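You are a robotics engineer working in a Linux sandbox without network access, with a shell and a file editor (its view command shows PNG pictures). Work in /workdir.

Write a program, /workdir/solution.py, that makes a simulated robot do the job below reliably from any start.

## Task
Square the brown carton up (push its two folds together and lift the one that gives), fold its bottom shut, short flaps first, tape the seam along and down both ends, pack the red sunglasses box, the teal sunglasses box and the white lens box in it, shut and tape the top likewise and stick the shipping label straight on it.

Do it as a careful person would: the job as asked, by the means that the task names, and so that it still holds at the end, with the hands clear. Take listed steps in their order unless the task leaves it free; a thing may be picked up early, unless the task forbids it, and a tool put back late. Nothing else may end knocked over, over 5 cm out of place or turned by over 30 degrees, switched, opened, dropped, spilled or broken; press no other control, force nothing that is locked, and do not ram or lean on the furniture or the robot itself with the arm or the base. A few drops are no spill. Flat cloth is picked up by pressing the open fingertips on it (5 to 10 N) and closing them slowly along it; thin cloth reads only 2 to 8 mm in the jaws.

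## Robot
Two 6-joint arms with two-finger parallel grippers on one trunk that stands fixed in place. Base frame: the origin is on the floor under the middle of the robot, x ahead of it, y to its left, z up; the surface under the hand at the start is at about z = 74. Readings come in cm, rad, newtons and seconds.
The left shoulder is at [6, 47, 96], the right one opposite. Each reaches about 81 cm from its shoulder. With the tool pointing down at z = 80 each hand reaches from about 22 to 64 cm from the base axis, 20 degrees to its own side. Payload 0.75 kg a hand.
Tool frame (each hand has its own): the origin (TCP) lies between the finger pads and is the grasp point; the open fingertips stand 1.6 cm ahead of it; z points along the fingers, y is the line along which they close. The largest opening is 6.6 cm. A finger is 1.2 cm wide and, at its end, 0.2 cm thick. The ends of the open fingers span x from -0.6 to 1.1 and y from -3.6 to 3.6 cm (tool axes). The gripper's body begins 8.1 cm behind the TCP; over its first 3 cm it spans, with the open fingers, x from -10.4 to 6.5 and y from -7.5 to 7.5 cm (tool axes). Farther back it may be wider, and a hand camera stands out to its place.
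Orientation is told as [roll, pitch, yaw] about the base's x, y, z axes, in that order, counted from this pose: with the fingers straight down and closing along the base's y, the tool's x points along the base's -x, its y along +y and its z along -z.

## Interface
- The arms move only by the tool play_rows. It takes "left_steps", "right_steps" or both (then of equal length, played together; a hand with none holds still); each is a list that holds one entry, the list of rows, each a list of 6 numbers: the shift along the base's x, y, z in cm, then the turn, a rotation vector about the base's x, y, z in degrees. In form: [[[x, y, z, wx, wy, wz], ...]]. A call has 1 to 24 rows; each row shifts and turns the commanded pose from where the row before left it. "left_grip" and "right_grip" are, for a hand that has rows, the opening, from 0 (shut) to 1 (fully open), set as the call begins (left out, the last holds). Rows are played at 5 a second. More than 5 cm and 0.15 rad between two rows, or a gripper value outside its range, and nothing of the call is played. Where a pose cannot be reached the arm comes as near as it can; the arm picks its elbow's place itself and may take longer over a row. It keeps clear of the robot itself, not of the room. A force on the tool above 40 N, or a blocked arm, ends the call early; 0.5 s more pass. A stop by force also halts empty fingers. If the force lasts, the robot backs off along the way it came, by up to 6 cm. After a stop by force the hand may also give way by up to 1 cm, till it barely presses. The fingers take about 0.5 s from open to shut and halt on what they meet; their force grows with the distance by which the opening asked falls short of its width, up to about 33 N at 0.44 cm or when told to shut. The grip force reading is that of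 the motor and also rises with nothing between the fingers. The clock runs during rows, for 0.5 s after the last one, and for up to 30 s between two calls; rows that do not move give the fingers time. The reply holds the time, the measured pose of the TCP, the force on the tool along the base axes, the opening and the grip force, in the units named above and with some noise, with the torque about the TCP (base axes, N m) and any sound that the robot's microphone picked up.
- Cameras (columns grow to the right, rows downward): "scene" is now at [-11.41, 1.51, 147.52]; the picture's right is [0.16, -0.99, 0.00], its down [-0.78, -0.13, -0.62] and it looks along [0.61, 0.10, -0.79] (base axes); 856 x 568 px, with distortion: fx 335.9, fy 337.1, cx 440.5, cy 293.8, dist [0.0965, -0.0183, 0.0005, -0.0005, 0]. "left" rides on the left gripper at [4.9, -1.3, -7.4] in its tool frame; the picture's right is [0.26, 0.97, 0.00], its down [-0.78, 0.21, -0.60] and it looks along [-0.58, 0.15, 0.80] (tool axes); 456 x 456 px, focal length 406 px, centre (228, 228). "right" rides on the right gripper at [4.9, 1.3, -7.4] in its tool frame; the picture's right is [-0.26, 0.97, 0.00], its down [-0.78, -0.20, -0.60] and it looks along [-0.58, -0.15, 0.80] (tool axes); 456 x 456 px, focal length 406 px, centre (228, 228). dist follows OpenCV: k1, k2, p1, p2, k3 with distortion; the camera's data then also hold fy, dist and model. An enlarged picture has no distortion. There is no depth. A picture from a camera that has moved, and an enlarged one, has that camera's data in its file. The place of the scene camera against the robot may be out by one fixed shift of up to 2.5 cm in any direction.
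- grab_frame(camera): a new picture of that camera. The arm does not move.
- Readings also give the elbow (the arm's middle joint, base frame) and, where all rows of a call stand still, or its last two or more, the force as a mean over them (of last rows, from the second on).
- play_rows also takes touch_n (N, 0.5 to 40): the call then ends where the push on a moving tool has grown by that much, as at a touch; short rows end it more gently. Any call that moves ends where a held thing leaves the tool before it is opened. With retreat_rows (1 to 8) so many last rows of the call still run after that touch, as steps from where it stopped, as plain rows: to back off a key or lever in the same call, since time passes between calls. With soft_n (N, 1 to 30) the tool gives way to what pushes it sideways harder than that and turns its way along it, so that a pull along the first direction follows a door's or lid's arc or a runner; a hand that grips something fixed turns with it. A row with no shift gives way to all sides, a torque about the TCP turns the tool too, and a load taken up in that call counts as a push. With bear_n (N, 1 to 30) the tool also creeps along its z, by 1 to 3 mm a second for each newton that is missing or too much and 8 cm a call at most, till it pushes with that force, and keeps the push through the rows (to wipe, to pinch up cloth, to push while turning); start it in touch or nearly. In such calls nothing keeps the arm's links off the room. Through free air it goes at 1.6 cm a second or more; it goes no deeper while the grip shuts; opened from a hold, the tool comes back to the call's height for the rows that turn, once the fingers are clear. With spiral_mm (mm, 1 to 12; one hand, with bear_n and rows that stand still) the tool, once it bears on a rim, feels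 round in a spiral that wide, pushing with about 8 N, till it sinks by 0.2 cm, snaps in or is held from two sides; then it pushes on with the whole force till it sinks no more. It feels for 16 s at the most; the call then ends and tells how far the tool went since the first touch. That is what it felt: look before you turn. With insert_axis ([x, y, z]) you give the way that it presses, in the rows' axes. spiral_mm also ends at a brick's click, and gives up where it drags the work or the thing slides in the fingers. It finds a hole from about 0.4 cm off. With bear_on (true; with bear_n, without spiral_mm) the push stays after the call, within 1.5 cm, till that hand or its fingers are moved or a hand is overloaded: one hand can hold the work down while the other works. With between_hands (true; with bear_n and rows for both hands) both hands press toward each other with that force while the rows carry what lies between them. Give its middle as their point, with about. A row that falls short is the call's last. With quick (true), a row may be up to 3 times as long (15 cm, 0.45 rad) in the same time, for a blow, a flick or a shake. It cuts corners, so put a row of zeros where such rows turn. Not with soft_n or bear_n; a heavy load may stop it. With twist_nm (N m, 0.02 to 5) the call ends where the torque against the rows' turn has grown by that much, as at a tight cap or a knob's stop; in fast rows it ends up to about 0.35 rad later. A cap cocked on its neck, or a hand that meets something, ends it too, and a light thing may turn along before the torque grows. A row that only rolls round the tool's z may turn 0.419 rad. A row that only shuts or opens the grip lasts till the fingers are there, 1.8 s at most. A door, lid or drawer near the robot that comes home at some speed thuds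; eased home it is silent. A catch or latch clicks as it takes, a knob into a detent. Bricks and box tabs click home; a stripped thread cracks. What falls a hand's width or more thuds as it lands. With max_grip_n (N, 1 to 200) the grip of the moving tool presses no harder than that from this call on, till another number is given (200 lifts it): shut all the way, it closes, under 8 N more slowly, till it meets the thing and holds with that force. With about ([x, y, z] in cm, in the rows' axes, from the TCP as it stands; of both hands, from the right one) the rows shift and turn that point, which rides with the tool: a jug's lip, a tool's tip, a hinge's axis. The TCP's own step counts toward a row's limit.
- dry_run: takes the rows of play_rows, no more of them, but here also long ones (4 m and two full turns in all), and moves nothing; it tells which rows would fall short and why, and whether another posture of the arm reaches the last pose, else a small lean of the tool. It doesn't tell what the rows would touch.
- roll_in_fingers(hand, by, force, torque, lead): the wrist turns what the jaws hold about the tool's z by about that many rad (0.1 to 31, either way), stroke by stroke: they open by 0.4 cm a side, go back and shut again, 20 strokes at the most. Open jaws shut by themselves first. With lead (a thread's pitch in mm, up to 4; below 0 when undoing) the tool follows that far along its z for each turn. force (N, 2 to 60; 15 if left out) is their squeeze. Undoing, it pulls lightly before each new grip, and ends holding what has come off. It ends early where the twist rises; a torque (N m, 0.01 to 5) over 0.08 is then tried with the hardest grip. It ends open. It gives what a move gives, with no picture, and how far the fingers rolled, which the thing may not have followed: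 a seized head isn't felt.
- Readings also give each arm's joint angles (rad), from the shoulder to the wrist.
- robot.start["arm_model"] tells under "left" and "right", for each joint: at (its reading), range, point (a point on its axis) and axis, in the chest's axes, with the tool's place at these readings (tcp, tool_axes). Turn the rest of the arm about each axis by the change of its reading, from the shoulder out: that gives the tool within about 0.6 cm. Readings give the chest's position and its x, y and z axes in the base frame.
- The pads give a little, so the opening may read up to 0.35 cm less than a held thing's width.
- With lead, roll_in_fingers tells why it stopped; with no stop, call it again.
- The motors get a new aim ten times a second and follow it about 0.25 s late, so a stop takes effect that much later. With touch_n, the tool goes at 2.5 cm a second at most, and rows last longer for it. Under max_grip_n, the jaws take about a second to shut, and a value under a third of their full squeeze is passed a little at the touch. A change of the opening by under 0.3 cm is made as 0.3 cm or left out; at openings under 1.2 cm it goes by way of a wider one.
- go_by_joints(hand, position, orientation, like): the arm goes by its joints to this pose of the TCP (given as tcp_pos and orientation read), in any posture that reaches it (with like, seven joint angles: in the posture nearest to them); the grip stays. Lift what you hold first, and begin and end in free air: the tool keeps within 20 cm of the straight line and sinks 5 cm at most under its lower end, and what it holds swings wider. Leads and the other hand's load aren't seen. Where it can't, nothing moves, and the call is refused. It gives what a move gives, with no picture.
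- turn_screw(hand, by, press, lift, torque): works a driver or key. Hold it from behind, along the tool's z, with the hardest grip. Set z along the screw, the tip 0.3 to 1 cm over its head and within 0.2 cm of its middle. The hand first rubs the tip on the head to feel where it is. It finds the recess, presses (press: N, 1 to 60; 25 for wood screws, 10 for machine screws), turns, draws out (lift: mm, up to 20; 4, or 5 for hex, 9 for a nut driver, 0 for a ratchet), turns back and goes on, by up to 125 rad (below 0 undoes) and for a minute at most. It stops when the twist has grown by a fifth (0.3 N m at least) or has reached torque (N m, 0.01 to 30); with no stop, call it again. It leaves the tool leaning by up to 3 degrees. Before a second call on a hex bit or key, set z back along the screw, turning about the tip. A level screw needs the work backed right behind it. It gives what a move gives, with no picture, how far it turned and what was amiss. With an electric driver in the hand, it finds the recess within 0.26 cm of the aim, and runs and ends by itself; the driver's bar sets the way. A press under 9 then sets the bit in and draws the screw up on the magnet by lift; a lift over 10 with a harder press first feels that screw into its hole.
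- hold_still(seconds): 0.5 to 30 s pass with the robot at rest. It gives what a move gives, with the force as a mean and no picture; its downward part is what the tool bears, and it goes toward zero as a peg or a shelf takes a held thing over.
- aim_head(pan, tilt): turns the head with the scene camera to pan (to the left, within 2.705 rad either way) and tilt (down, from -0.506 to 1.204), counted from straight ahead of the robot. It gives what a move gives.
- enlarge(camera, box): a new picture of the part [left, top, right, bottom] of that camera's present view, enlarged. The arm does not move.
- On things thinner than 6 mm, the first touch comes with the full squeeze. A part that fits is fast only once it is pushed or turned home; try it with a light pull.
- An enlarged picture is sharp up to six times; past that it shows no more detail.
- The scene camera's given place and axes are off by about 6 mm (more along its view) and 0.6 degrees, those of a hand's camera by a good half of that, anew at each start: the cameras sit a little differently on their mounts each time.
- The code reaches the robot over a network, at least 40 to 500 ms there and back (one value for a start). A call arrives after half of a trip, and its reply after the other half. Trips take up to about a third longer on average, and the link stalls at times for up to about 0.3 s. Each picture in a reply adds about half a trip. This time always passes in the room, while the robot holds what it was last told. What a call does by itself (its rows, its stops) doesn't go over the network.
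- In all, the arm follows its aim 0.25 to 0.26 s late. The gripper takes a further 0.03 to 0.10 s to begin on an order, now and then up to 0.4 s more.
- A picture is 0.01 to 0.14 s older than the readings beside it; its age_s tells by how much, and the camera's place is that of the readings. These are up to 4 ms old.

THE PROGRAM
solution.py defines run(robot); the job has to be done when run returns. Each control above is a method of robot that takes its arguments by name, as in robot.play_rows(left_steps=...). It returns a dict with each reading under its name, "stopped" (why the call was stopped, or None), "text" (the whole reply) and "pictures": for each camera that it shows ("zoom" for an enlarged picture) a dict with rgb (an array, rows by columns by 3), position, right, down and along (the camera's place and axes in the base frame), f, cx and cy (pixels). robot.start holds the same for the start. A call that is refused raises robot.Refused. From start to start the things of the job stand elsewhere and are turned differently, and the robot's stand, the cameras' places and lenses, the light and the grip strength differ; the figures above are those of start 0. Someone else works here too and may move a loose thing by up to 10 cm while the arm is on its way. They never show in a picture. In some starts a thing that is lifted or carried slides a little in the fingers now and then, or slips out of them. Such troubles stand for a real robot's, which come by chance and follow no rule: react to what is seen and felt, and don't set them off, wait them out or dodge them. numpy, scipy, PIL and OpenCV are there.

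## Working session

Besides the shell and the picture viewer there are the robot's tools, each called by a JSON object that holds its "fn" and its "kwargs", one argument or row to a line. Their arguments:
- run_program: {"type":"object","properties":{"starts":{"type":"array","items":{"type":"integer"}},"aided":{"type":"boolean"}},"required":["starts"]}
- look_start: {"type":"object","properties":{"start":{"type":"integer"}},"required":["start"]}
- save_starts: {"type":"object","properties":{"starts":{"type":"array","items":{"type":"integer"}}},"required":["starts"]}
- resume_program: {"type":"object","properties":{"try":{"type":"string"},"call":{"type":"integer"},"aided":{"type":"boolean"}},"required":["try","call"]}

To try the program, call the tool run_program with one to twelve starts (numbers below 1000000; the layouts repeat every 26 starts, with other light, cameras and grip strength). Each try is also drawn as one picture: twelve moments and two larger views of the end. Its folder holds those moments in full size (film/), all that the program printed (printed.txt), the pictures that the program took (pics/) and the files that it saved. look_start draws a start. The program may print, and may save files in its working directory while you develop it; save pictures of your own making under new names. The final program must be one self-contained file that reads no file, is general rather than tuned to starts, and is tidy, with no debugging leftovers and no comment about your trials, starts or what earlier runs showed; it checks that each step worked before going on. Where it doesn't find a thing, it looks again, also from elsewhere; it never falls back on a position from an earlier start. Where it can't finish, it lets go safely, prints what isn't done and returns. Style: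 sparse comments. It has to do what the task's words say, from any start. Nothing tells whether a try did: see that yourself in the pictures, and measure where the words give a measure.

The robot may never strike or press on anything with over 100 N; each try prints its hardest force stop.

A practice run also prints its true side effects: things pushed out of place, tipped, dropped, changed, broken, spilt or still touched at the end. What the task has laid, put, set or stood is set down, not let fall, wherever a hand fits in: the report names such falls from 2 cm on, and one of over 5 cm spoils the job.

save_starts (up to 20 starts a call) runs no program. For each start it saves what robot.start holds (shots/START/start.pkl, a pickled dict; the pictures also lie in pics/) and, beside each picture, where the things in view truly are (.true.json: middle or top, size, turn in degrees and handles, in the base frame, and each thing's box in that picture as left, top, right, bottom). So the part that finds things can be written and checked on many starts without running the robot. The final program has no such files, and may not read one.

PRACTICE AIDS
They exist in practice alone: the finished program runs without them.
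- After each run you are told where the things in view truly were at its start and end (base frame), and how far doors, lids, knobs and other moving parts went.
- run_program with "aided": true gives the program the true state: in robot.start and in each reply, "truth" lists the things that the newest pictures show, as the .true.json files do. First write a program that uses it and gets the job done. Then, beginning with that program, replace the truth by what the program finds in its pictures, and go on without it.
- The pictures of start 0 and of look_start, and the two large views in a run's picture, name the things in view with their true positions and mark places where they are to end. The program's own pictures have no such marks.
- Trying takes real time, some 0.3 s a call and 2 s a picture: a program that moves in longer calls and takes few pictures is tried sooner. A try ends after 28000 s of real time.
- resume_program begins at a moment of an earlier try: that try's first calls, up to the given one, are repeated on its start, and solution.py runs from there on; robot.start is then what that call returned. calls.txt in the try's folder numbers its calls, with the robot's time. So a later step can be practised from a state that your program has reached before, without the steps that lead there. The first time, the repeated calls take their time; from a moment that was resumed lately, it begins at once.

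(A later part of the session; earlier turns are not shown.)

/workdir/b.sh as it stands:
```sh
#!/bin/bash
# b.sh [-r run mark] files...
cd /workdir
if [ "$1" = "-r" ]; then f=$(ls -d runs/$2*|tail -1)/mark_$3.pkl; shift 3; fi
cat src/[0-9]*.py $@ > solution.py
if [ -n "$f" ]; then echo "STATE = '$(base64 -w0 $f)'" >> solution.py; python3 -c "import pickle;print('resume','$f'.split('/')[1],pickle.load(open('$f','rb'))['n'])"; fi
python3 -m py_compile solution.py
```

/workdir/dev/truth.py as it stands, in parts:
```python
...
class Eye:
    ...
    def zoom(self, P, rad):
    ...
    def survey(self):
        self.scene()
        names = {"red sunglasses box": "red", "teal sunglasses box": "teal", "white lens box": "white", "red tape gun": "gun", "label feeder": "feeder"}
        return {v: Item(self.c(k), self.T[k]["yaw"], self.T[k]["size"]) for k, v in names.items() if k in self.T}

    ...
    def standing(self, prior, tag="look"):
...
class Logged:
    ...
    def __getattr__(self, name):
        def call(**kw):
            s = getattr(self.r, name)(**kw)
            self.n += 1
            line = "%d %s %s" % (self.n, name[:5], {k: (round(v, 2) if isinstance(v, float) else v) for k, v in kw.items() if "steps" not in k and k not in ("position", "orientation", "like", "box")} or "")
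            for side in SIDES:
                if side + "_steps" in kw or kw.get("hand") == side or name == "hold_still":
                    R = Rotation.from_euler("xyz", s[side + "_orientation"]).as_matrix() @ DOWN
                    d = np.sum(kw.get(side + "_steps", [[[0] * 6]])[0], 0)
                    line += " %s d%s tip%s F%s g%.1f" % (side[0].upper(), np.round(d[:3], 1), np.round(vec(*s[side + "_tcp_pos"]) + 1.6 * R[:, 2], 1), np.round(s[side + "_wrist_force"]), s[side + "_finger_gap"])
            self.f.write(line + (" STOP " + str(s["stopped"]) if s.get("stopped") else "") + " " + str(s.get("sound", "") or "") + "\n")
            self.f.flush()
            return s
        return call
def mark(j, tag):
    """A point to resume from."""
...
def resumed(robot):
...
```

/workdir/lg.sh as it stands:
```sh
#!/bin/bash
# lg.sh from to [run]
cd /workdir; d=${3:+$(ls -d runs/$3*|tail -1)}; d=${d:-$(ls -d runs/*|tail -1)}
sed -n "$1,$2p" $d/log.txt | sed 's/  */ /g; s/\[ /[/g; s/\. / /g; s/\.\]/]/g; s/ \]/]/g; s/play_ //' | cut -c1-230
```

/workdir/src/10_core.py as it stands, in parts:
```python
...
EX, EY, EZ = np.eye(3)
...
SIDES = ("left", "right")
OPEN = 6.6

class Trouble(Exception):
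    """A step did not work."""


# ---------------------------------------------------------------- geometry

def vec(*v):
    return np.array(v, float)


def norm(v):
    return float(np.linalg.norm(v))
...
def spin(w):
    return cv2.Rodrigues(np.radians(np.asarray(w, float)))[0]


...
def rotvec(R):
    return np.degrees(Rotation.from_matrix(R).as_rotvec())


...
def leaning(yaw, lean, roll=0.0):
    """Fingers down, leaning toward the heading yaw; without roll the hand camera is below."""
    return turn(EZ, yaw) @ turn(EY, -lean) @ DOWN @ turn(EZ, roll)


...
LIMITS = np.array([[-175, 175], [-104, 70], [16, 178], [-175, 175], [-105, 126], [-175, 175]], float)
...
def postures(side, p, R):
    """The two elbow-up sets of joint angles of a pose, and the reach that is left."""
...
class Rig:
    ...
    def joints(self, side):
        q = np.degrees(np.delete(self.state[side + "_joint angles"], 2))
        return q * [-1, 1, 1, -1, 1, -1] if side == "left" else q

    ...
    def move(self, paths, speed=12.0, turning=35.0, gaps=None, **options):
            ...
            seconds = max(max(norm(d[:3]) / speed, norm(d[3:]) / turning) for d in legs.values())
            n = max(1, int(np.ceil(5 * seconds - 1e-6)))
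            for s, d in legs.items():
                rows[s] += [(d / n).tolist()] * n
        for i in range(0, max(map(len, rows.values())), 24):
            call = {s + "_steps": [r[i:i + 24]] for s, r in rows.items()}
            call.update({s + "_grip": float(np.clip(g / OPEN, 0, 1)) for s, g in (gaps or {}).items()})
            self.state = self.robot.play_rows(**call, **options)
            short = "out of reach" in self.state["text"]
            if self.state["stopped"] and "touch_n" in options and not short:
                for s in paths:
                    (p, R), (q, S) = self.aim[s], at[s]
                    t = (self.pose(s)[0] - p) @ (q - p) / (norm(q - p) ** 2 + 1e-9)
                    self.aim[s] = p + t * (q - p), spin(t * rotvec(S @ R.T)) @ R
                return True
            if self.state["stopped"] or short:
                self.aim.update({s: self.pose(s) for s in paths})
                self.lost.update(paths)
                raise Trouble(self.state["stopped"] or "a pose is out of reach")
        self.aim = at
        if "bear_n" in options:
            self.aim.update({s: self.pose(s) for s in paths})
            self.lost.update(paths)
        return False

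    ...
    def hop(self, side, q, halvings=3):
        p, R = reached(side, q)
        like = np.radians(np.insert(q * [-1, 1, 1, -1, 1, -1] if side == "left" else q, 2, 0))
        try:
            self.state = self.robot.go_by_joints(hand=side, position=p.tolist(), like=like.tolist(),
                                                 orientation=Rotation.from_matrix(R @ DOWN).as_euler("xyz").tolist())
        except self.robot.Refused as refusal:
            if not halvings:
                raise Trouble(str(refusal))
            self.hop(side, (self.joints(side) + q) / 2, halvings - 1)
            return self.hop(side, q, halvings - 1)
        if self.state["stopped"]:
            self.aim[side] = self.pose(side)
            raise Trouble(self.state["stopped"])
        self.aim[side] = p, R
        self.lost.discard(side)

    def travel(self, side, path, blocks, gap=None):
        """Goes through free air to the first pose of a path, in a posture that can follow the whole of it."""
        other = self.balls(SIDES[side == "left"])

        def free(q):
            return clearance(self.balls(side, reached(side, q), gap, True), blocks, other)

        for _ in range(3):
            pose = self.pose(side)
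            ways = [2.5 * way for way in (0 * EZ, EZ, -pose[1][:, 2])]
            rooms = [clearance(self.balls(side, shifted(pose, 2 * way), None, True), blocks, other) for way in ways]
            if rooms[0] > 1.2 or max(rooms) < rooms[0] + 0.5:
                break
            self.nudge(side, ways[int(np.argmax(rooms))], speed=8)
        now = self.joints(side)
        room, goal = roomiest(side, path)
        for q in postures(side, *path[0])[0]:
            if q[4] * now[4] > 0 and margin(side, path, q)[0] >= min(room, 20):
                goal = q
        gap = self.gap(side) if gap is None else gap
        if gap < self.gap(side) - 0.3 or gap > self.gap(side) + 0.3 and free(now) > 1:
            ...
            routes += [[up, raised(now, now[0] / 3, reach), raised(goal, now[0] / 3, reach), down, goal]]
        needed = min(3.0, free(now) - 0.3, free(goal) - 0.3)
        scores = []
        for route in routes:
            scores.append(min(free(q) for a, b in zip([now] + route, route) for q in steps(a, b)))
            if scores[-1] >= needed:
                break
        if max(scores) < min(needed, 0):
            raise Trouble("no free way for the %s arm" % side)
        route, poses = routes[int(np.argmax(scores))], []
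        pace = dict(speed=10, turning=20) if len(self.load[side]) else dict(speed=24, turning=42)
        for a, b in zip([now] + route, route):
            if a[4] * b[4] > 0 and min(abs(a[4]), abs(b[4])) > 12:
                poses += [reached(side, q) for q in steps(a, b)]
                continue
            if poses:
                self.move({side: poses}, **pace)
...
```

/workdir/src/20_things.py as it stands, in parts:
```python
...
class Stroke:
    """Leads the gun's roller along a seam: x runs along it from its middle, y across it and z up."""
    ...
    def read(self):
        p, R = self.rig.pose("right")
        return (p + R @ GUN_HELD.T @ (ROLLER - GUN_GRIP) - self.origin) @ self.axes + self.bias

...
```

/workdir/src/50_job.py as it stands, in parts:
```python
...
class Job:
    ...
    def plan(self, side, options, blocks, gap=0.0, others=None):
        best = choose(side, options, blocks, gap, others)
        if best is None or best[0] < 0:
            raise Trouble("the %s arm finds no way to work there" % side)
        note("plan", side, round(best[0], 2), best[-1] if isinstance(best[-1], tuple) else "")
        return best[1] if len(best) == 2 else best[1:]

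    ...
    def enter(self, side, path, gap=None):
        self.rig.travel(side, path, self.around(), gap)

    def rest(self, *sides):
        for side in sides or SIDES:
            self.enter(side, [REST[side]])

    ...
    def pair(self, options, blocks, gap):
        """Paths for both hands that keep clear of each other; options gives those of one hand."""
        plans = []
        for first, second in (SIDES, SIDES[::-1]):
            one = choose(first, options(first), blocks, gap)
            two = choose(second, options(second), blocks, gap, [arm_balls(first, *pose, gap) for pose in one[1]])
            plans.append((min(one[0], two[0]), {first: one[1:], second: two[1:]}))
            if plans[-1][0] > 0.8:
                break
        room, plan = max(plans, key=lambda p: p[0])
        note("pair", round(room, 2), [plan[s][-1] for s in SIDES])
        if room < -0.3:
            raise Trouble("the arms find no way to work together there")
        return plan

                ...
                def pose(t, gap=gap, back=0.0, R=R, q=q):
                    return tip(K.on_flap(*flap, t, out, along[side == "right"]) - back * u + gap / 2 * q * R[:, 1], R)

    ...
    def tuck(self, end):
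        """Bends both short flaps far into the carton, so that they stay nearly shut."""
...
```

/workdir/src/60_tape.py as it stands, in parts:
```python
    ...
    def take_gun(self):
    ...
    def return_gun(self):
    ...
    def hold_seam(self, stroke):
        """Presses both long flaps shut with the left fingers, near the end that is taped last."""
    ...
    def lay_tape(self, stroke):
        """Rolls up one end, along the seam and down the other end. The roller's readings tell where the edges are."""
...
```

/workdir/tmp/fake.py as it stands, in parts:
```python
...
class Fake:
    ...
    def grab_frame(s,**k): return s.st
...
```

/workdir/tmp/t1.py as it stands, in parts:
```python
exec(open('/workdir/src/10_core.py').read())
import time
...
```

{"fn": "resume_program", "kwargs": {
  "try": "067_start1",
  "call": 360,
  "aided": true
}}

```text
start 1: the program crashed; ended at 1214 s after 261 calls; force stops 0; side effects: none; picture: runs/069_start1/film.png
truly, at the start (base frame, cm): brown carton middle [34.7, -12.3, 74.2], turned -76.0 degrees; red sunglasses box middle [41.1, 8.3, 76.1], turned 13.0 degrees; brown carton inside top [30.4, -13.4, 82.8], turned -76.0 degrees; teal sunglasses box middle [43.6, 19.9, 76.1], turned 9.0 degrees; white lens box middle [59.5, 5.6, 76.0], turned -164.0 degrees; shipping label middle [58.3, 22.5, 81.5], turned -93.0 degrees; brown carton left wall middle [33.9, -8.9, 74.9], turned to 2.0 degrees (shut 90.0, open 0.0); brown carton left bottom flap middle [25.2, -11.1, 74.9], turned to 0.0 degrees (shut 90.0, open 0.0); brown carton front bottom flap middle [25.6, -14.6, 74.2], turned to 0.0 degrees (shut 90.0, open 0.0); brown carton left top flap middle [42.6, -6.7, 74.9], turned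 to 0.0 degrees (shut 90.0, open 0.0); brown carton back wall middle [39.0, -28.7, 75.2], turned to 178.0 degrees (shut 90.0, open 0.0); brown carton back bottom flap middle [29.9, -31.1, 75.2], turned to 0.0 degrees (shut 90.0, open 0.0); brown carton front top flap middle [43.8, -10.0, 74.2], turned to 0.0 degrees (shut 90.0, open 0.0); brown carton back top flap middle [48.1, -26.4, 75.2], turned to 0.0 degrees (shut 90.0, open 0.0); label feeder middle [60.9, 22.4, 77.7], turned -93.0 degrees
truly, at the end (base frame, cm): brown carton middle [46.0, -4.9, 79.2], turned -40.0 degrees; red sunglasses box middle [40.8, -5.0, 76.8], turned 143.0 degrees; brown carton inside top [40.5, -11.5, 74.8], turned -40.0 degrees; teal sunglasses box middle [34.8, -12.5, 76.8], turned -39.0 degrees; white lens box middle [40.0, 24.7, 76.5], turned -84.0 degrees; shipping label middle [58.3, 22.5, 81.5], turned -93.0 degrees; brown carton right top flap middle [46.7, -16.8, 85.1], turned to 73.5 degrees (shut 90.0, open 0.0); brown carton back top flap middle [35.1, -18.3, 88.6], turned to 1.2 degrees (shut 90.0, open 0.0); brown carton right wall middle [49.9, -19.4, 79.2], turned to 88.9 degrees (shut 90.0, open 0.0); brown carton front top flap middle [46.0, -4.9, 88.6], turned to 0.2 degrees (shut 90.0, open 0.0); brown carton right bottom flap middle [46.5, -16.7, 74.5], turned to 89.7 degrees (shut 90.0, open 0.0); brown carton back wall middle [35.1, -18.3, 79.2], turned to 91.1 degrees (shut 90.0, open 0.0); brown carton left top flap middle [34.5, -6.4, 85.0], turned to 75.2 degrees (shut 90.0, open 0.0); brown carton back bottom flap middle [37.9, -15.0, 74.2], turned to 90.0 degrees (shut 90.0, open 0.0); brown carton front bottom flap middle [43.3, -8.2, 74.2], turned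 to 90.0 degrees (shut 90.0, open 0.0); carton leaflet middle [79.1, -28.5, 87.3], turned -90.0 degrees
truly, parts that move: brown carton left wall turns from 90 (shut) to 0 (open) degrees: 2 at the start, 2 to 88.9 on the way, 88.9 at the end; brown carton left bottom flap turns from 90 (shut) to 0 (open) degrees: 0 at the start, 0 to 89.9 on the way, 89.8 at the end; brown carton front bottom flap turns from 90 (shut) to 0 (open) degrees: 0 at the start, 0 to 90.1 on the way, 90 at the end; brown carton left top flap turns from 90 (shut) to 0 (open) degrees: 0 at the start, -0.4 to 124.6 on the way, 75.2 at the end; brown carton back wall turns from 90 (shut) to 0 (open) degrees: 178 at the start, 91.1 to 178 on the way, 91.1 at the end; brown carton back bottom flap turns from 90 (shut) to 0 (open) degrees: 0 at the start, 0 to 90.1 on the way, 90 at the end; brown carton front top flap turns from 90 (shut) to 0 (open) degrees: 0 at the start, 0 to 0.2 on the way, 0.2 at the end; brown carton back top flap turns from 90 (shut) to 0 (open) degrees: 0 at the start, 0 to 1.2 on the way, 1.2 at the end
   take white [-0.19 -0.23  0.03] [-2.   0.3  2.2]
   gap 3.97
   take white [ 0.01 -0.07  0.12] [-1.9  0.3  2.1]
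   gap 3.94
   take white [-0.1  -0.22 -0.05] [-1.7 -0.2  1.2]
   gap 3.94
TROUBLE the white box can't be taken
   look {} [39.4, 5.9, 79.2] -57.0 90
MARK white 566
   pair 2.0 [(0, -20, 1), (0, 0, 1)]
   pinched {'frontB': 90, 'leftB': 90, 'leftwall': 89, 'rightB': 90} [39.3, 6.0, 79.2] -57.0 90
   carried {'frontB': 90, 'leftB': 90, 'leftT': 2, 'leftwall': 89, 'rightB': 90, 'rightT': -4} [46.3, -5.1, 84.3] -40.0 90
   down {'frontB': 90, 'leftB': 90, 'leftT': 2, 'leftwall': 89, 'rightB': 90, 'rightT': -4} [46.4, -5.2, 79.8] -40.0 90
   look {} [46.5, -5.3, 79.2] -40.0 90
MARK moved 587
   pair 0.6 [(30, 0, -1), (20, 10, -1)]
   fold 0.3 {'backB': 90, 'frontB': 90, 'leftT': 20, 'leftwall': 89, 'rightB': 90, 'rightT': 17} [46.5, -5.3, 79.2] -40.0 90
   fold 0.7 {'backB': 90, 'frontB': 90, 'leftT': 50, 'leftwall': 89, 'rightB': 90, 'rightT': 46} [46.5, -5.3, 79.2] -40.0 90
   fold 1.0 {'backB': 90, 'frontB': 90, 'leftT': 74, 'leftwall': 89, 'rightB': 90, 'rightT': 66} [46.5, -5.3, 79.2] -40.0 90
   look {} [46.5, -5.3, 79.2] -40.0 90
MARK half 606
   pair 1.57 [(17, 0, 135, 0), (17, 0, 315, 0)]
   tucked {'backB': 90, 'frontB': 90, 'leftT': 124, 'leftwall': 89, 'rightB': 90, 'rightT': 104} [46.5, -5.2, 79.2] -40.0 90
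   held {'backB': 90, 'frontB': 90, 'leftT': 125, 'leftwall': 89, 'rightB': 90, 'rightT': 122} [46.5, -5.2, 79.2] -40.0 90
Traceback (most recent call last):
  File "solution.py", line 1435, in run
    j.tuck(127); look(j, "shorts")
                 ~~~~^^^^^^^^^^^^^
  File "solution.py", line 1425, in look
    j.rest(); j.carton = j.eye.standing(j.carton); mark(j, tag)
    ~~~~~~^^
  File "solution.py", line 621, in rest
    self.enter(side, [REST[side]])
    ~~~~~~~~~~^^^^^^^^^^^^^^^^^^^^
  File "solution.py", line 617, in enter
    self.rig.travel(side, path, self.around(), gap)
    ~~~~~~~~~~~~~~~^^^^^^^^^^^^^^^^^^^^^^^^^^^^^^^^
  File "solution.py", line 393, in travel
    self.move({side: poses + [path[0]]}, **pace)
    ~~~~~~~~~^^^^^^^^^^^^^^^^^^^^^^^^^^^^^^^^^^^
  File "solution.py", line 280, in move
    raise Trouble(self.state["stopped"] or "a pose is out of reach")
<run_path>.Trouble: a pose is out of reach
```

```bash
cd /workdir && head -48 runs/069*/printed.txt | cut -c1-170; tail -6 runs/069*/log.txt | sed 's/  */ /g' | cut -c1-200; tail -3 runs/069*/calls.txt | cut -c1-900
```

```text
   plan left 1.87 (np.float64(0.5), array([ 0.,  0., -1.]), 180)
   take red [-0.04  0.03 -0.27] [1.  0.  1.4]
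   gap 5.32
   over carton {'frontB': 90, 'leftB': 90, 'leftwall': 89, 'rightB': 90} [41.1, 3.3, 79.2] -58.0 90
   inside {'frontB': 90, 'leftB': 90, 'leftwall': 89, 'rightB': 90} [40.6, 4.3, 79.2] -57.0 90
   set down [ 1.24  0.35 -0.66]
   look {} [40.1, 5.0, 79.2] -56.0 90
MARK red 386
   plan left 2.0 (np.float64(0.5), array([ 0.,  0., -1.]), 0)
   take teal [-0.08  0.1  -0.16] [ 0.2 -1.1  1.9]
   gap 5.32
   over carton {'frontB': 90, 'leftB': 90, 'leftwall': 89, 'rightB': 90} [40.1, 5.0, 79.2] -56.0 90
   inside {'frontB': 90, 'leftB': 90, 'leftwall': 89, 'rightB': 90} [39.6, 5.7, 79.2] -56.0 90
   set down [ 0.96  0.03 -0.53]
   look {} [39.4, 5.9, 79.2] -57.0 90
MARK teal 408
   plan left 2.0 (np.float64(-0.2), array([ 0.5 ,  0.  , -0.87]), 0)
   take white [0.36 0.71 2.45] [ 1.  -0.2  6.7]
   take white [ 0.25  0.25 -0.11] [0.3 0.  1.9]
   gap 4.89
TROUBLE stopped in row 10 (left hand): the held thing left the tool; the commanded pose is now the measured one
   plan left 2.0 (np.float64(-0.2), array([ 0.5 ,  0.  , -0.87]), 0)
   take white [ 0.01 -0.27 -0.19] [-0.9  0.   1.8]
   gap 3.97
   take white [-0.11 -0.08 -0.04] [ 1.1 -0.2  1.6]
   gap 3.94
   take white [-0.11 -0.13 -0.01] [-1.   0.5  0.7]
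   gap 3.94
   take white [-0.04 -0.09  0.  ] [0.7 0.2 1.6]
   gap 3.94
TROUBLE the white box can't be taken
   plan left 2.0 (np.float64(-0.2), array([ 0.5 ,  0.  , -0.87]), 0)
   take white [ 0.07 -0.23 -0.05] [-0.3  1.4  1.8]
   gap 3.94
   take white [-0.15 -0.06 -0.03] [ 0.3 -0.1  1.9]
   gap 3.94
   take white [-0.02 -0.08 -0.05] [-1.2  1.   1.1]
   gap 3.94
   take white [ 0.03 -0.22 -0.14] [-1.   1.   1.3]
   gap 3.94
TROUBLE the white box can't be taken
   plan left 2.0 (np.float64(-0.2), array([ 0.5 ,  0.  , -0.87]), 0)
   take white [-0.09 -0.19 -0.05] [-1.8  0.3  1.6]
   gap 3.94
   take white [-0.02 -0.13 -0.08] [ 0.3 -0.2  1.4]
   gap 3.97
   take white [ 0.08 -0.22  0.09] [-1.9  0.8  0.6]
   gap 3.94
256 hold_ {'seconds': 12} L d[0 0 0] tip[35.2 -7.3 81. ] F[ 3. -6. 6.] g0.0 R d[0 0 0] tip[ 46.4 -16.5 81. ] F[-1. 0. 4.] g0.0 
257 enlar {'camera': 'scene'} 
258 play_ L d[-5.7 4.5 16.4] tip[29.5 -2.3 94.6] F[ 0. -1. -2.] g0.0 R d[ 5.6 -4.7 18. ] tip[ 52.2 -21.3 98.5] F[-2. -0. 1.] g0.0 
259 play_ L d[ 9.8 40.5 7.8] tip[ 39.4 38. 104.4] F[ 2. -1. 1.] g0.0 
260 play_ L d[-12.3 13.7 1.1] tip[ 27. 52.1 106.1] F[3. 1. 0.] g0.0 
261 play_ R d[-25.5 -30.4 8.9] tip[ 52.2 -21.4 98.5] F[-2. -0. 0.] g0.0 
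619 1210.0 s play_rows
620 1213.6 s play_rows
621 1214.4 s play_rows
```

```bash
cd /workdir && python3 - <<'EOF'
s=open('dev/truth.py').read()
s=s.replace('''            self.f.flush()
''','''            if "out of reach" in s.get("text", ""):
                self.f.write("   TEXT " + " ".join(l for l in s["text"].splitlines() if "reach" in l)[:600] + str([np.degrees(s[k + "_joint angles"]).round() for k in SIDES]) + "\\n")
            self.f.flush()
''')
open('dev/truth.py','w').write(s)
EOF
cat > dev/t11.py <<'EOF'


def run(robot):
    j = resumed(robot); g = j.rig
    j.tuck(127)
    print(g.joints("right"), postures("right", *g.aim["right"]))
    j.rest()
EOF
./b.sh -r 069 half dev/truth.py dev/t11.py
```

```text
resume 069_start1 606
```

{"fn": "resume_program", "kwargs": {
  "try": "069_start1",
  "call": 606,
  "aided": true
}}

```text
start 1: the program crashed; ended at 1253 s after 16 calls; force stops 0; side effects: none; picture: runs/070_start1/film.png
truly, at the start (base frame, cm): brown carton middle [34.7, -12.3, 74.2], turned -76.0 degrees; red sunglasses box middle [41.1, 8.3, 76.1], turned 13.0 degrees; brown carton inside top [30.4, -13.4, 82.8], turned -76.0 degrees; teal sunglasses box middle [43.6, 19.9, 76.1], turned 9.0 degrees; white lens box middle [59.5, 5.6, 76.0], turned -164.0 degrees; shipping label middle [58.3, 22.5, 81.5], turned -93.0 degrees; brown carton left wall middle [33.9, -8.9, 74.9], turned to 2.0 degrees (shut 90.0, open 0.0); brown carton left bottom flap middle [25.2, -11.1, 74.9], turned to 0.0 degrees (shut 90.0, open 0.0); brown carton front bottom flap middle [25.6, -14.6, 74.2], turned to 0.0 degrees (shut 90.0, open 0.0); brown carton left top flap middle [42.6, -6.7, 74.9], turned to 0.0 degrees (shut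 90.0, open 0.0); brown carton back wall middle [39.0, -28.7, 75.2], turned to 178.0 degrees (shut 90.0, open 0.0); brown carton back bottom flap middle [29.9, -31.1, 75.2], turned to 0.0 degrees (shut 90.0, open 0.0); brown carton front top flap middle [43.8, -10.0, 74.2], turned to 0.0 degrees (shut 90.0, open 0.0); brown carton back top flap middle [48.1, -26.4, 75.2], turned to 0.0 degrees (shut 90.0, open 0.0); label feeder middle [60.9, 22.4, 77.7], turned -93.0 degrees
truly, at the end (base frame, cm): brown carton middle [46.0, -4.4, 79.2], turned -42.0 degrees; red sunglasses box middle [40.6, -5.6, 76.8], turned 139.0 degrees; brown carton inside top [40.1, -10.9, 74.8], turned -42.0 degrees; teal sunglasses box middle [44.0, 17.8, 76.1], turned 13.0 degrees; white lens box middle [48.1, 34.2, 76.0], turned -87.0 degrees; shipping label middle [58.3, 22.5, 81.5], turned -93.0 degrees; brown carton right top flap middle [46.1, -16.4, 85.0], turned to 75.5 degrees (shut 90.0, open 0.0); brown carton right wall middle [49.3, -19.2, 79.2], turned to 88.9 degrees (shut 90.0, open 0.0); brown carton back top flap middle [34.6, -17.5, 88.6], turned to 1.2 degrees (shut 90.0, open 0.0); brown carton front top flap middle [46.0, -4.4, 88.6], turned to -1.3 degrees (shut 90.0, open 0.0); brown carton right bottom flap middle [46.0, -16.3, 74.5], turned to 89.7 degrees (shut 90.0, open 0.0); brown carton back wall middle [34.5, -17.5, 79.2], turned to 91.1 degrees (shut 90.0, open 0.0); brown carton left top flap middle [34.3, -5.6, 85.1], turned to 74.6 degrees (shut 90.0, open 0.0); brown carton back bottom flap middle [37.4, -14.3, 74.2], turned to 90.0 degrees (shut 90.0, open 0.0); brown carton front bottom flap middle [43.1, -7.6, 74.2], turned to 90.0 degrees (shut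 90.0, open 0.0); carton leaflet middle [79.1, -28.5, 87.3], turned -90.0 degrees
truly, parts that move: brown carton left wall turns from 90 (shut) to 0 (open) degrees: 2 at the start, 2 to 88.9 on the way, 88.9 at the end; brown carton left bottom flap turns from 90 (shut) to 0 (open) degrees: 0 at the start, 0 to 89.9 on the way, 89.8 at the end; brown carton front bottom flap turns from 90 (shut) to 0 (open) degrees: 0 at the start, 0 to 90.1 on the way, 90 at the end; brown carton left top flap turns from 90 (shut) to 0 (open) degrees: 0 at the start, -1.5 to 124.1 on the way, 74.6 at the end; brown carton back wall turns from 90 (shut) to 0 (open) degrees: 178 at the start, 91.1 to 178 on the way, 91.1 at the end; brown carton back bottom flap turns from 90 (shut) to 0 (open) degrees: 0 at the start, 0 to 90.1 on the way, 90 at the end; brown carton front top flap turns from 90 (shut) to 0 (open) degrees: 0 at the start, -3.4 to 0.2 on the way, -1.3 at the end; brown carton back top flap turns from 90 (shut) to 0 (open) degrees: 0 at the start, 0 to 1.2 on the way, 1.2 at the end
   pair 1.57 [(17, 0, 135, 0), (17, 0, 315, 0)]
   tucked {'backB': 90, 'frontB': 90, 'leftB': 90, 'leftT': 124, 'leftwall': 89, 'rightB': 90, 'rightT': 107} [46.3, -4.7, 79.2] -41.0 90
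   held {'backB': 90, 'frontB': 90, 'leftB': 90, 'leftT': 124, 'leftwall': 89, 'rightB': 90, 'rightT': 125} [46.3, -4.7, 79.2] -41.0 90
[ 23.09  55.58  12.89  17.19 119.92  25.61] ([array([ 23.  ,  47.19,  30.71,  16.02, 109.28,  22.36]), array([  23.  ,   47.19,   30.71, -163.98, -109.28, -157.64])], 0.8662814775619694)
Traceback (most recent call last):
  File "solution.py", line 1419, in run
    j.rest()
    ~~~~~~^^
  File "solution.py", line 621, in rest
    self.enter(side, [REST[side]])
    ~~~~~~~~~~^^^^^^^^^^^^^^^^^^^^
  File "solution.py", line 617, in enter
    self.rig.travel(side, path, self.around(), gap)
    ~~~~~~~~~~~~~~~^^^^^^^^^^^^^^^^^^^^^^^^^^^^^^^^
  File "solution.py", line 393, in travel
    self.move({side: poses + [path[0]]}, **pace)
    ~~~~~~~~~^^^^^^^^^^^^^^^^^^^^^^^^^^^^^^^^^^^
  File "solution.py", line 280, in move
    raise Trouble(self.state["stopped"] or "a pose is out of reach")
<run_path>.Trouble: a pose is out of reach
```

```bash
cd /workdir && tail -3 runs/070*/log.txt | sed 's/  */ /g' | cut -c1-900
```

```text
15 play_ L d[-12.3 13.7 1. ] tip[ 26.9 52. 106.1] F[ 3. -0. 2.] g0.0 
16 play_ R d[-25.5 -30.4 8.9] tip[ 52.2 -21.3 98.5] F[ 0. -1. 1.] g0.0 
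 TEXT right hand out of reach, approached as far as the arm can: row 1 (row 1: the arm is stretched; short by 2.8 cm and 0.017 rad)[array([-13., -27., 0., 112., -0., 95., -14.]), array([ 23., 56., 0., 12., 17., 120., 26.])]
```

```bash
cd /workdir && python3 - <<'EOF'
s=open('src/10_core.py').read()
s=s.replace('''class Trouble(Exception):
    """A step did not work."""
''','''class Trouble(Exception):
    """A step did not work."""


class NoWay(Trouble):
    """An arm can't get there."""


class Slipped(Trouble):
    """What a hand held has left it."""
''')
s=s.replace('''                    self.aim[s] = p + t * (q - p), spin(t * rotvec(S @ R.T)) @ R
                return True''','''                    self.aim[s] = p + t * (q - p), spin(t * rotvec(S @ R.T)) @ R
                self.lost.update(paths)
                return True''')
s=s.replace('''            short = "out of reach" in self.state["text"]
            if self.state["stopped"] and "touch_n" in options and not short:''','''            stop, short = self.state["stopped"] or "", "out of reach" in self.state["text"]
            if "as much as was asked" in stop and not short:''')
s=s.replace('''            if self.state["stopped"] or short:
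                self.aim.update({s: self.pose(s) for s in paths})
                self.lost.update(paths)
                raise Trouble(self.state["stopped"] or "a pose is out of reach")''','''            if stop or short:
                self.aim.update({s: self.pose(s) for s in paths})
                self.lost.update(paths)
                raise (Slipped if "left the tool" in stop else Trouble)(stop) if stop else NoWay("a pose is out of reach")''')
s=s.replace('''            raise Trouble(self.state["stopped"])
        self.aim[side] = p, R''','''            raise (Slipped if "left the tool" in self.state["stopped"] else Trouble)(self.state["stopped"])
        self.aim[side] = p, R''')
s=s.replace('''    def travel(self, side, path, blocks, gap=None):
        """Goes through free air to the first pose of a path, in a posture that can follow the whole of it."""
''','''    def travel(self, side, path, blocks, gap=None):
        """Goes through free air to the first pose of a path, in a posture that can follow the whole of it."""
        for _ in range(2):
            try:
                return self.route(side, path, blocks, gap)
            except NoWay:
                q = self.joints(side)
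                q[1:3] += max(0, 40 - q[2]) * vec(-0.6, 1)
                self.hop(side, np.clip(q, LIMITS[:, 0] + 8, LIMITS[:, 1] - 8))
        self.route(side, path, blocks, gap)

    def route(self, side, path, blocks, gap):
''')
s=s.replace('''raise Trouble("no free way for the %s arm" % side)''','''raise NoWay("no free way for the %s arm" % side)''')
open('src/10_core.py','w').write(s)
s=open('src/50_job.py').read()
s=s.replace('raise Trouble("the %s arm finds no way','raise NoWay("the %s arm finds no way').replace('raise Trouble("the arms find no way','raise NoWay("the arms find no way')
open('src/50_job.py','w').write(s)
EOF
cat > dev/t12.py <<'EOF'


def run(robot):
    j = resumed(robot); g = j.rig
    j.carton = j.eye.standing(j.carton)
    j.items = j.eye.survey()
    t = j.eye.T["shipping label"]; print(t, j.eye.T["label feeder"])
    c = vec(*t["centre"])
    j.eye.zoom(c, 8)
    for lean, yaw, d in ((60, -3, 12), (75, -50, 12)):
        R = leaning(yaw, lean, 180)
        j.enter("left", [(c - 4 * EX - d * R[:, 2] + 0 * EZ, R)], OPEN)
        g.robot.grab_frame(camera="left")
    j.rest()
    s = Stroke(g, j.carton)
    j.take_gun(); j.hold_seam(s); mark(j, "hold")
    j.lay_tape(s); mark(j, "laid")
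    j.return_gun(); j.rest(); j.carton = j.eye.standing(j.carton); mark(j, "taped")
EOF
./b.sh -r 068 longs dev/truth.py dev/t12.py
```

```text
resume 068_start1 557
```

{"fn": "resume_program", "kwargs": {
  "try": "068_start1",
  "call": 557,
  "aided": true
}}

```text
start 1: the program crashed; ended at 1154 s after 3 calls; force stops 0; side effects: none; picture: runs/071_start1/film.png
truly, at the start (base frame, cm): brown carton middle [34.7, -12.3, 74.2], turned -76.0 degrees; red sunglasses box middle [41.1, 8.3, 76.1], turned 13.0 degrees; brown carton inside top [30.4, -13.4, 82.8], turned -76.0 degrees; teal sunglasses box middle [43.6, 19.9, 76.1], turned 9.0 degrees; white lens box middle [59.5, 5.6, 76.0], turned -164.0 degrees; shipping label middle [58.3, 22.5, 81.5], turned -93.0 degrees; brown carton left wall middle [33.9, -8.9, 74.9], turned to 2.0 degrees (shut 90.0, open 0.0); brown carton left bottom flap middle [25.2, -11.1, 74.9], turned to 0.0 degrees (shut 90.0, open 0.0); brown carton front bottom flap middle [25.6, -14.6, 74.2], turned to 0.0 degrees (shut 90.0, open 0.0); brown carton left top flap middle [42.6, -6.7, 74.9], turned to 0.0 degrees (shut 90.0, open 0.0); brown carton back wall middle [39.0, -28.7, 75.2], turned to 178.0 degrees (shut 90.0, open 0.0); brown carton back bottom flap middle [29.9, -31.1, 75.2], turned to 0.0 degrees (shut 90.0, open 0.0); brown carton front top flap middle [43.8, -10.0, 74.2], turned to 0.0 degrees (shut 90.0, open 0.0); brown carton back top flap middle [48.1, -26.4, 75.2], turned to 0.0 degrees (shut 90.0, open 0.0); label feeder middle [60.9, 22.4, 77.7], turned -93.0 degrees
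truly, at the end (base frame, cm): brown carton middle [48.8, -2.6, 79.2], turned -50.0 degrees; red sunglasses box middle [42.8, -2.6, 76.8], turned 132.0 degrees; teal sunglasses box middle [42.8, 20.2, 76.1], turned 11.0 degrees; white lens box middle [48.2, 34.2, 76.0], turned -88.0 degrees; shipping label middle [58.3, 22.5, 81.5], turned -93.0 degrees; red tape gun middle [46.1, -54.6, 76.9], turned 8.0 degrees
truly, parts that move: brown carton left wall turns from 90 (shut) to 0 (open) degrees: 2 at the start, 2 to 89.4 on the way, 89.4 at the end; brown carton left bottom flap turns from 90 (shut) to 0 (open) degrees: 0 at the start, 0 to 89.9 on the way, 89.7 at the end; brown carton front bottom flap turns from 90 (shut) to 0 (open) degrees: 0 at the start, 0 to 90.1 on the way, 90 at the end; brown carton left top flap turns from 90 (shut) to 0 (open) degrees: 0 at the start, -0.1 to 124.6 on the way, 87.9 at the end; brown carton back wall turns from 90 (shut) to 0 (open) degrees: 178 at the start, 90.6 to 178 on the way, 90.6 at the end; brown carton back bottom flap turns from 90 (shut) to 0 (open) degrees: 0 at the start, 0 to 0 on the way, 0 at the end; brown carton front top flap turns from 90 (shut) to 0 (open) degrees: 0 at the start, -2.6 to 90.3 on the way, 53 at the end; brown carton back top flap turns from 90 (shut) to 0 (open) degrees: 0 at the start, 0 to 90.3 on the way, 52.9 at the end
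   look {} [48.8, -2.6, 79.2] -50.0 90
Traceback (most recent call last):
  File "solution.py", line 1438, in run
    t = j.eye.T["shipping label"]; print(t, j.eye.T["label feeder"])
                                            ~~~~~~~^^^^^^^^^^^^^^^^
KeyError: 'label feeder'
```

```bash
cd /workdir && sed -i 's/; print(t, j.eye.T\["label feeder"\])/; print(t); j.items.setdefault("feeder", Item((60.9, 22.4), -93, (12, 11.8, 7.5)))/' dev/t12.py && ./b.sh -r 068 longs dev/truth.py dev/t12.py
```

```text
resume 068_start1 557
```

{"fn": "resume_program", "kwargs": {
  "try": "068_start1",
  "call": 557,
  "aided": true
}}

```text
start 1: the program crashed; ended at 1308 s after 96 calls; force stops 0; side effects: parcel front top is still touched; parcel gun is still touched; picture: runs/072_start1/film.png
truly, at the start (base frame, cm): brown carton middle [34.7, -12.3, 74.2], turned -76.0 degrees; red sunglasses box middle [41.1, 8.3, 76.1], turned 13.0 degrees; brown carton inside top [30.4, -13.4, 82.8], turned -76.0 degrees; teal sunglasses box middle [43.6, 19.9, 76.1], turned 9.0 degrees; white lens box middle [59.5, 5.6, 76.0], turned -164.0 degrees; shipping label middle [58.3, 22.5, 81.5], turned -93.0 degrees; brown carton left wall middle [33.9, -8.9, 74.9], turned to 2.0 degrees (shut 90.0, open 0.0); brown carton left bottom flap middle [25.2, -11.1, 74.9], turned to 0.0 degrees (shut 90.0, open 0.0); brown carton front bottom flap middle [25.6, -14.6, 74.2], turned to 0.0 degrees (shut 90.0, open 0.0); brown carton left top flap middle [42.6, -6.7, 74.9], turned to 0.0 degrees (shut 90.0, open 0.0); brown carton back wall middle [39.0, -28.7, 75.2], turned to 178.0 degrees (shut 90.0, open 0.0); brown carton back bottom flap middle [29.9, -31.1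, 75.2], turned to 0.0 degrees (shut 90.0, open 0.0); brown carton front top flap middle [43.8, -10.0, 74.2], turned to 0.0 degrees (shut 90.0, open 0.0); brown carton back top flap middle [48.1, -26.4, 75.2], turned to 0.0 degrees (shut 90.0, open 0.0); label feeder middle [60.9, 22.4, 77.7], turned -93.0 degrees
truly, at the end (base frame, cm): brown carton middle [49.0, -3.0, 79.2], turned -50.0 degrees; teal sunglasses box middle [42.8, 20.2, 76.1], turned 11.0 degrees; white lens box middle [48.2, 34.2, 76.0], turned -88.0 degrees; shipping label middle [58.3, 22.5, 81.5], turned -93.0 degrees; red tape gun middle [31.6, 6.5, 93.2], turned -65.0 degrees; brown carton front top flap middle [45.7, -5.8, 84.3], turned to 90.3 degrees (shut 90.0, open 0.0); brown carton left top flap middle [37.3, -2.6, 83.9], turned to 90.0 degrees (shut 90.0, open 0.0); brown carton left wall middle [34.5, 0.7, 79.2], turned to 89.5 degrees (shut 90.0, open 0.0); brown carton back top flap middle [39.1, -11.5, 84.3], turned to 90.3 degrees (shut 90.0, open 0.0); brown carton front bottom flap middle [45.7, -5.8, 74.2], turned to 90.0 degrees (shut 90.0, open 0.0); brown carton right top flap middle [47.4, -14.6, 83.9], turned to 90.0 degrees (shut 90.0, open 0.0); brown carton back wall middle [35.8, -14.3, 79.2], turned to 90.5 degrees (shut 90.0, open 0.0); label feeder middle [60.9, 22.4, 77.7], turned -93.0 degrees
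truly, parts that move: brown carton left wall turns from 90 (shut) to 0 (open) degrees: 2 at the start, 2 to 89.5 on the way, 89.5 at the end; brown carton left bottom flap turns from 90 (shut) to 0 (open) degrees: 0 at the start, 0 to 0 on the way, 0 at the end; brown carton front bottom flap turns from 90 (shut) to 0 (open) degrees: 0 at the start, 0 to 90 on the way, 90 at the end; brown carton left top flap turns from 90 (shut) to 0 (open) degrees: 0 at the start, 0 to 90 on the way, 90 at the end; brown carton back wall turns from 90 (shut) to 0 (open) degrees: 178 at the start, 90.5 to 178 on the way, 90.5 at the end; brown carton back bottom flap turns from 90 (shut) to 0 (open) degrees: 0 at the start, 0 to 0 on the way, 0 at the end; brown carton front top flap turns from 90 (shut) to 0 (open) degrees: 0 at the start, 0 to 90.3 on the way, 90.3 at the end; brown carton back top flap turns from 90 (shut) to 0 (open) degrees: 0 at the start, 0 to 90.3 on the way, 90.3 at the end
   look {} [48.8, -2.6, 79.2] -50.0 90
{'name': 'shipping label', 'centre': [58.3, 22.5, 81.5], 'size': [7.6, 11.4, 0.0], 'yaw': -93.0, 'tilt': 0, 'foot_top_z': [81.4, 81.6]}
   plan left 1.68 
MARK hold 584
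   gun err [0. 2. 0.] roller err [ 0.51  0.02 -0.1 ] gap 2.19
   wall [-11.81  -0.03  -8.64] [ -9.52  -0.9   -5.46 100.  ]
   climbed [-11.87  -0.06  -2.05] [-10.37  -1.15   1.94 100.  ]
   climbed [-10.19  -0.11   2.74] [-10.37  -0.75   6.45 100.  ]
   along [-8.97 -0.85  1.17] [-8.77 -0.05  1.2  86.  ] [4.2 1.9 9.5]
   along [-8.89 -0.59  1.18] [-8.71  0.37  1.17 86.  ] [5.6 2.7 8.7]
   along [-9.07 -0.23  1.12] [-9.53  0.67  1.18 86.  ] [4.3 3.1 8.9]
   along [-9.08 -0.18  1.12] [-9.45  0.78  1.12 86.  ] [3.3 4.3 8.8]
   along [-7.01 -0.05  1.16] [-6.38  0.88  1.08 84.  ] [2.8 0.3 8.5]
   along [-2.98  0.28  1.17] [-2.37  0.9   1.07 82.  ] [ 0.9 -1.3  4.1]
   plan left 1.95 
   gun err [-1. -1.  0.] roller err [-0.43 -1.   -0.49] gap 2.19
   along [-0.57  0.95  1.17] [ 0.29  0.4   0.93 75.  ] [-0.3 -3.4  5.7]
   along [2.56 0.5  0.81] [ 3.85 -0.08  0.7  66.  ] [-0.1 -4.6  3.8]
   along [6.16 0.33 0.17] [ 7.29 -0.33  0.08 55.  ] [-0.1 -5.6  2.1]
   along [ 8.45  0.16 -0.6 ] [ 9.64 -0.49 -0.82 44.  ] [-0.3 -6.4  3.7]
   along [10.11 -0.08 -1.5 ] [11.19 -0.57 -1.8  35.  ] [ 0.8 -7.8  4.3]
   edge [10.64  1.23 -2.31] [15.99 -3.13 -1.8  33.  ]
Traceback (most recent call last):
  File "solution.py", line 1448, in run
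    j.lay_tape(s); mark(j, "laid")
    ~~~~~~~~~~^^^
  File "solution.py", line 1190, in lay_tape
    stroke.press(-1)
    ~~~~~~~~~~~~^^^^
  File "solution.py", line 574, in press
    raise Trouble("the roller finds no wall")
<run_path>.Trouble: the roller finds no wall
```

```bash
cd /workdir && ./lg.sh 62 96 | cut -c1-150; ls runs/072*/pics | tail -12; ls runs/072*/film | tail -4
```

```text
61 R d[-0.1 -0 -0.1] tip[50.6 -16.3 103.4] F[3 4 9] g2.2 
62 R d[-2.5 2.8 0] tip[48.6 -14.1 103.5] F[3 0 8] g2.2 
63 R d[-3 3.6 0] tip[45.3 -10.7 103.6] F[1 -1 4] g2.2 
64 L d[-1.3 1.5 4] tip[36.4 -1.1 84.9] F[3 -4 0] g3.0 
65 L d[0 0 2.5] tip[36 -0.5 86.2] F[0 0 -2] g3.0 
66 L d[0 0 2.5] tip[36.1 -0.6 88.7] F[-1 0 -2] g3.0 
67 {'left_grip': 0.61} L d[0 0 0] tip[36.1 -0.6 88.7] F[-0 -0 -2] g4.0 
68 L d[7.9 1.9 -1.8] tip[43 0.7 89.4] F[1 0 1] g4.0 
69 L d[0 0 -6.6] tip[43.2 0.5 84.7] F[-1 6 14] g4.1 
70 R d[-2.8 4.1 -0.2] tip[42.5 -6.8 103.6] F[-0 -3 6] g2.2 
71 R d[-3.8 5.3 -0.7] tip[38.9 -1.7 102.7] F[-0 -5 4] g2.2 
72 R d[-4.2 5.4 -1.8] tip[34.8 3.7 100.8] F[-0 -6 2] g2.3 
73 R d[-3.4 4.3 -2.7] tip[31.6 7.8 98.3] F[-0 -6 4] g2.3 
74 R d[-2.4 3 -2.9] tip[29.3 10.9 95.4] F[1 -8 4] g2.4 
75 R d[-0.7 0 -0.6] tip[28.5 11 94.9] F[1 -7 4] g2.4 
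76 R d[-0.2 0 -0.1] tip[28.3 11 94.9] F[1 -1 4] g2.4 
77 R d[-0.2 0 -0.1] tip[28.2 11 94.9] F[1 -1 4] g2.4 
78 R d[-0.1 0 -0.1] tip[28.1 11 94.9] F[1 1 4] g2.4 
79 R d[-0.1 0 -0.1] tip[28 11 94.8] F[1 1 5] g2.4 
80 R d[-0.1 0 -0.1] tip[27.8 11.1 94.6] F[1 -6 4] g2.5 
81 R d[-0.1 0 -0.1] tip[27.8 11.1 94.5] F[0 4 5] g2.5 
82 R d[-0 0 -0.1] tip[27.6 11 93.9] F[1 6 6] g2.5 
83 R d[-0.6 0.2 -1.9] tip[27.1 11.2 92.6] F[1 -6 5] g2.7 
84 R d[0.8 -0 0] tip[27.5 11.4 92.4] F[-0 3 5] g2.8 
85 R d[0.7 -0 0] tip[28.1 11.3 92.3] F[-2 3 4] g2.8 
86 R d[0.6 -0 0] tip[28.6 11.2 92.3] F[-1 -6 4] g2.8 
87 R d[0.5 -0 0] tip[29 11.2 92.2] F[-2 -0 4] g2.8 
88 R d[0.4 -0 0] tip[29.5 11.2 92.2] F[-2 -5 3] g2.8 
89 R d[0.3 -0 0] tip[29.7 11.1 92.2] F[-1 -6 4] g2.8 
90 R d[0.2 -0 0.1] tip[30 11.1 92.2] F[-0 -3 2] g2.8 
91 R d[0.2 -0 0.1] tip[30 11.1 92.2] F[-2 -7 3] g2.8 
92 R d[0.2 -0 0.1] tip[30.3 11.1 92.2] F[-1 -3 2] g2.8 
93 R d[0.1 -0 0.1] tip[30.4 11.1 92.2] F[-1 -6 2] g2.8 
94 R d[0.1 -0 0.1] tip[30.5 11 92.1] F[-1 -5 3] g2.8 
95 R d[0.1 -0 0.1] tip[30.6 11.1 92.2] F[-1 -2 3] g2.8 
640_zoom.json
640_zoom.png
641_scene.json
641_scene.png
642_zoom.json
642_zoom.png
646_left.json
646_left.png
650_left.json
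650_left.png
654_scene.json
654_scene.png
08_1250s.png
09_1250s.png
10_1308s.png
11_1308s.png
```

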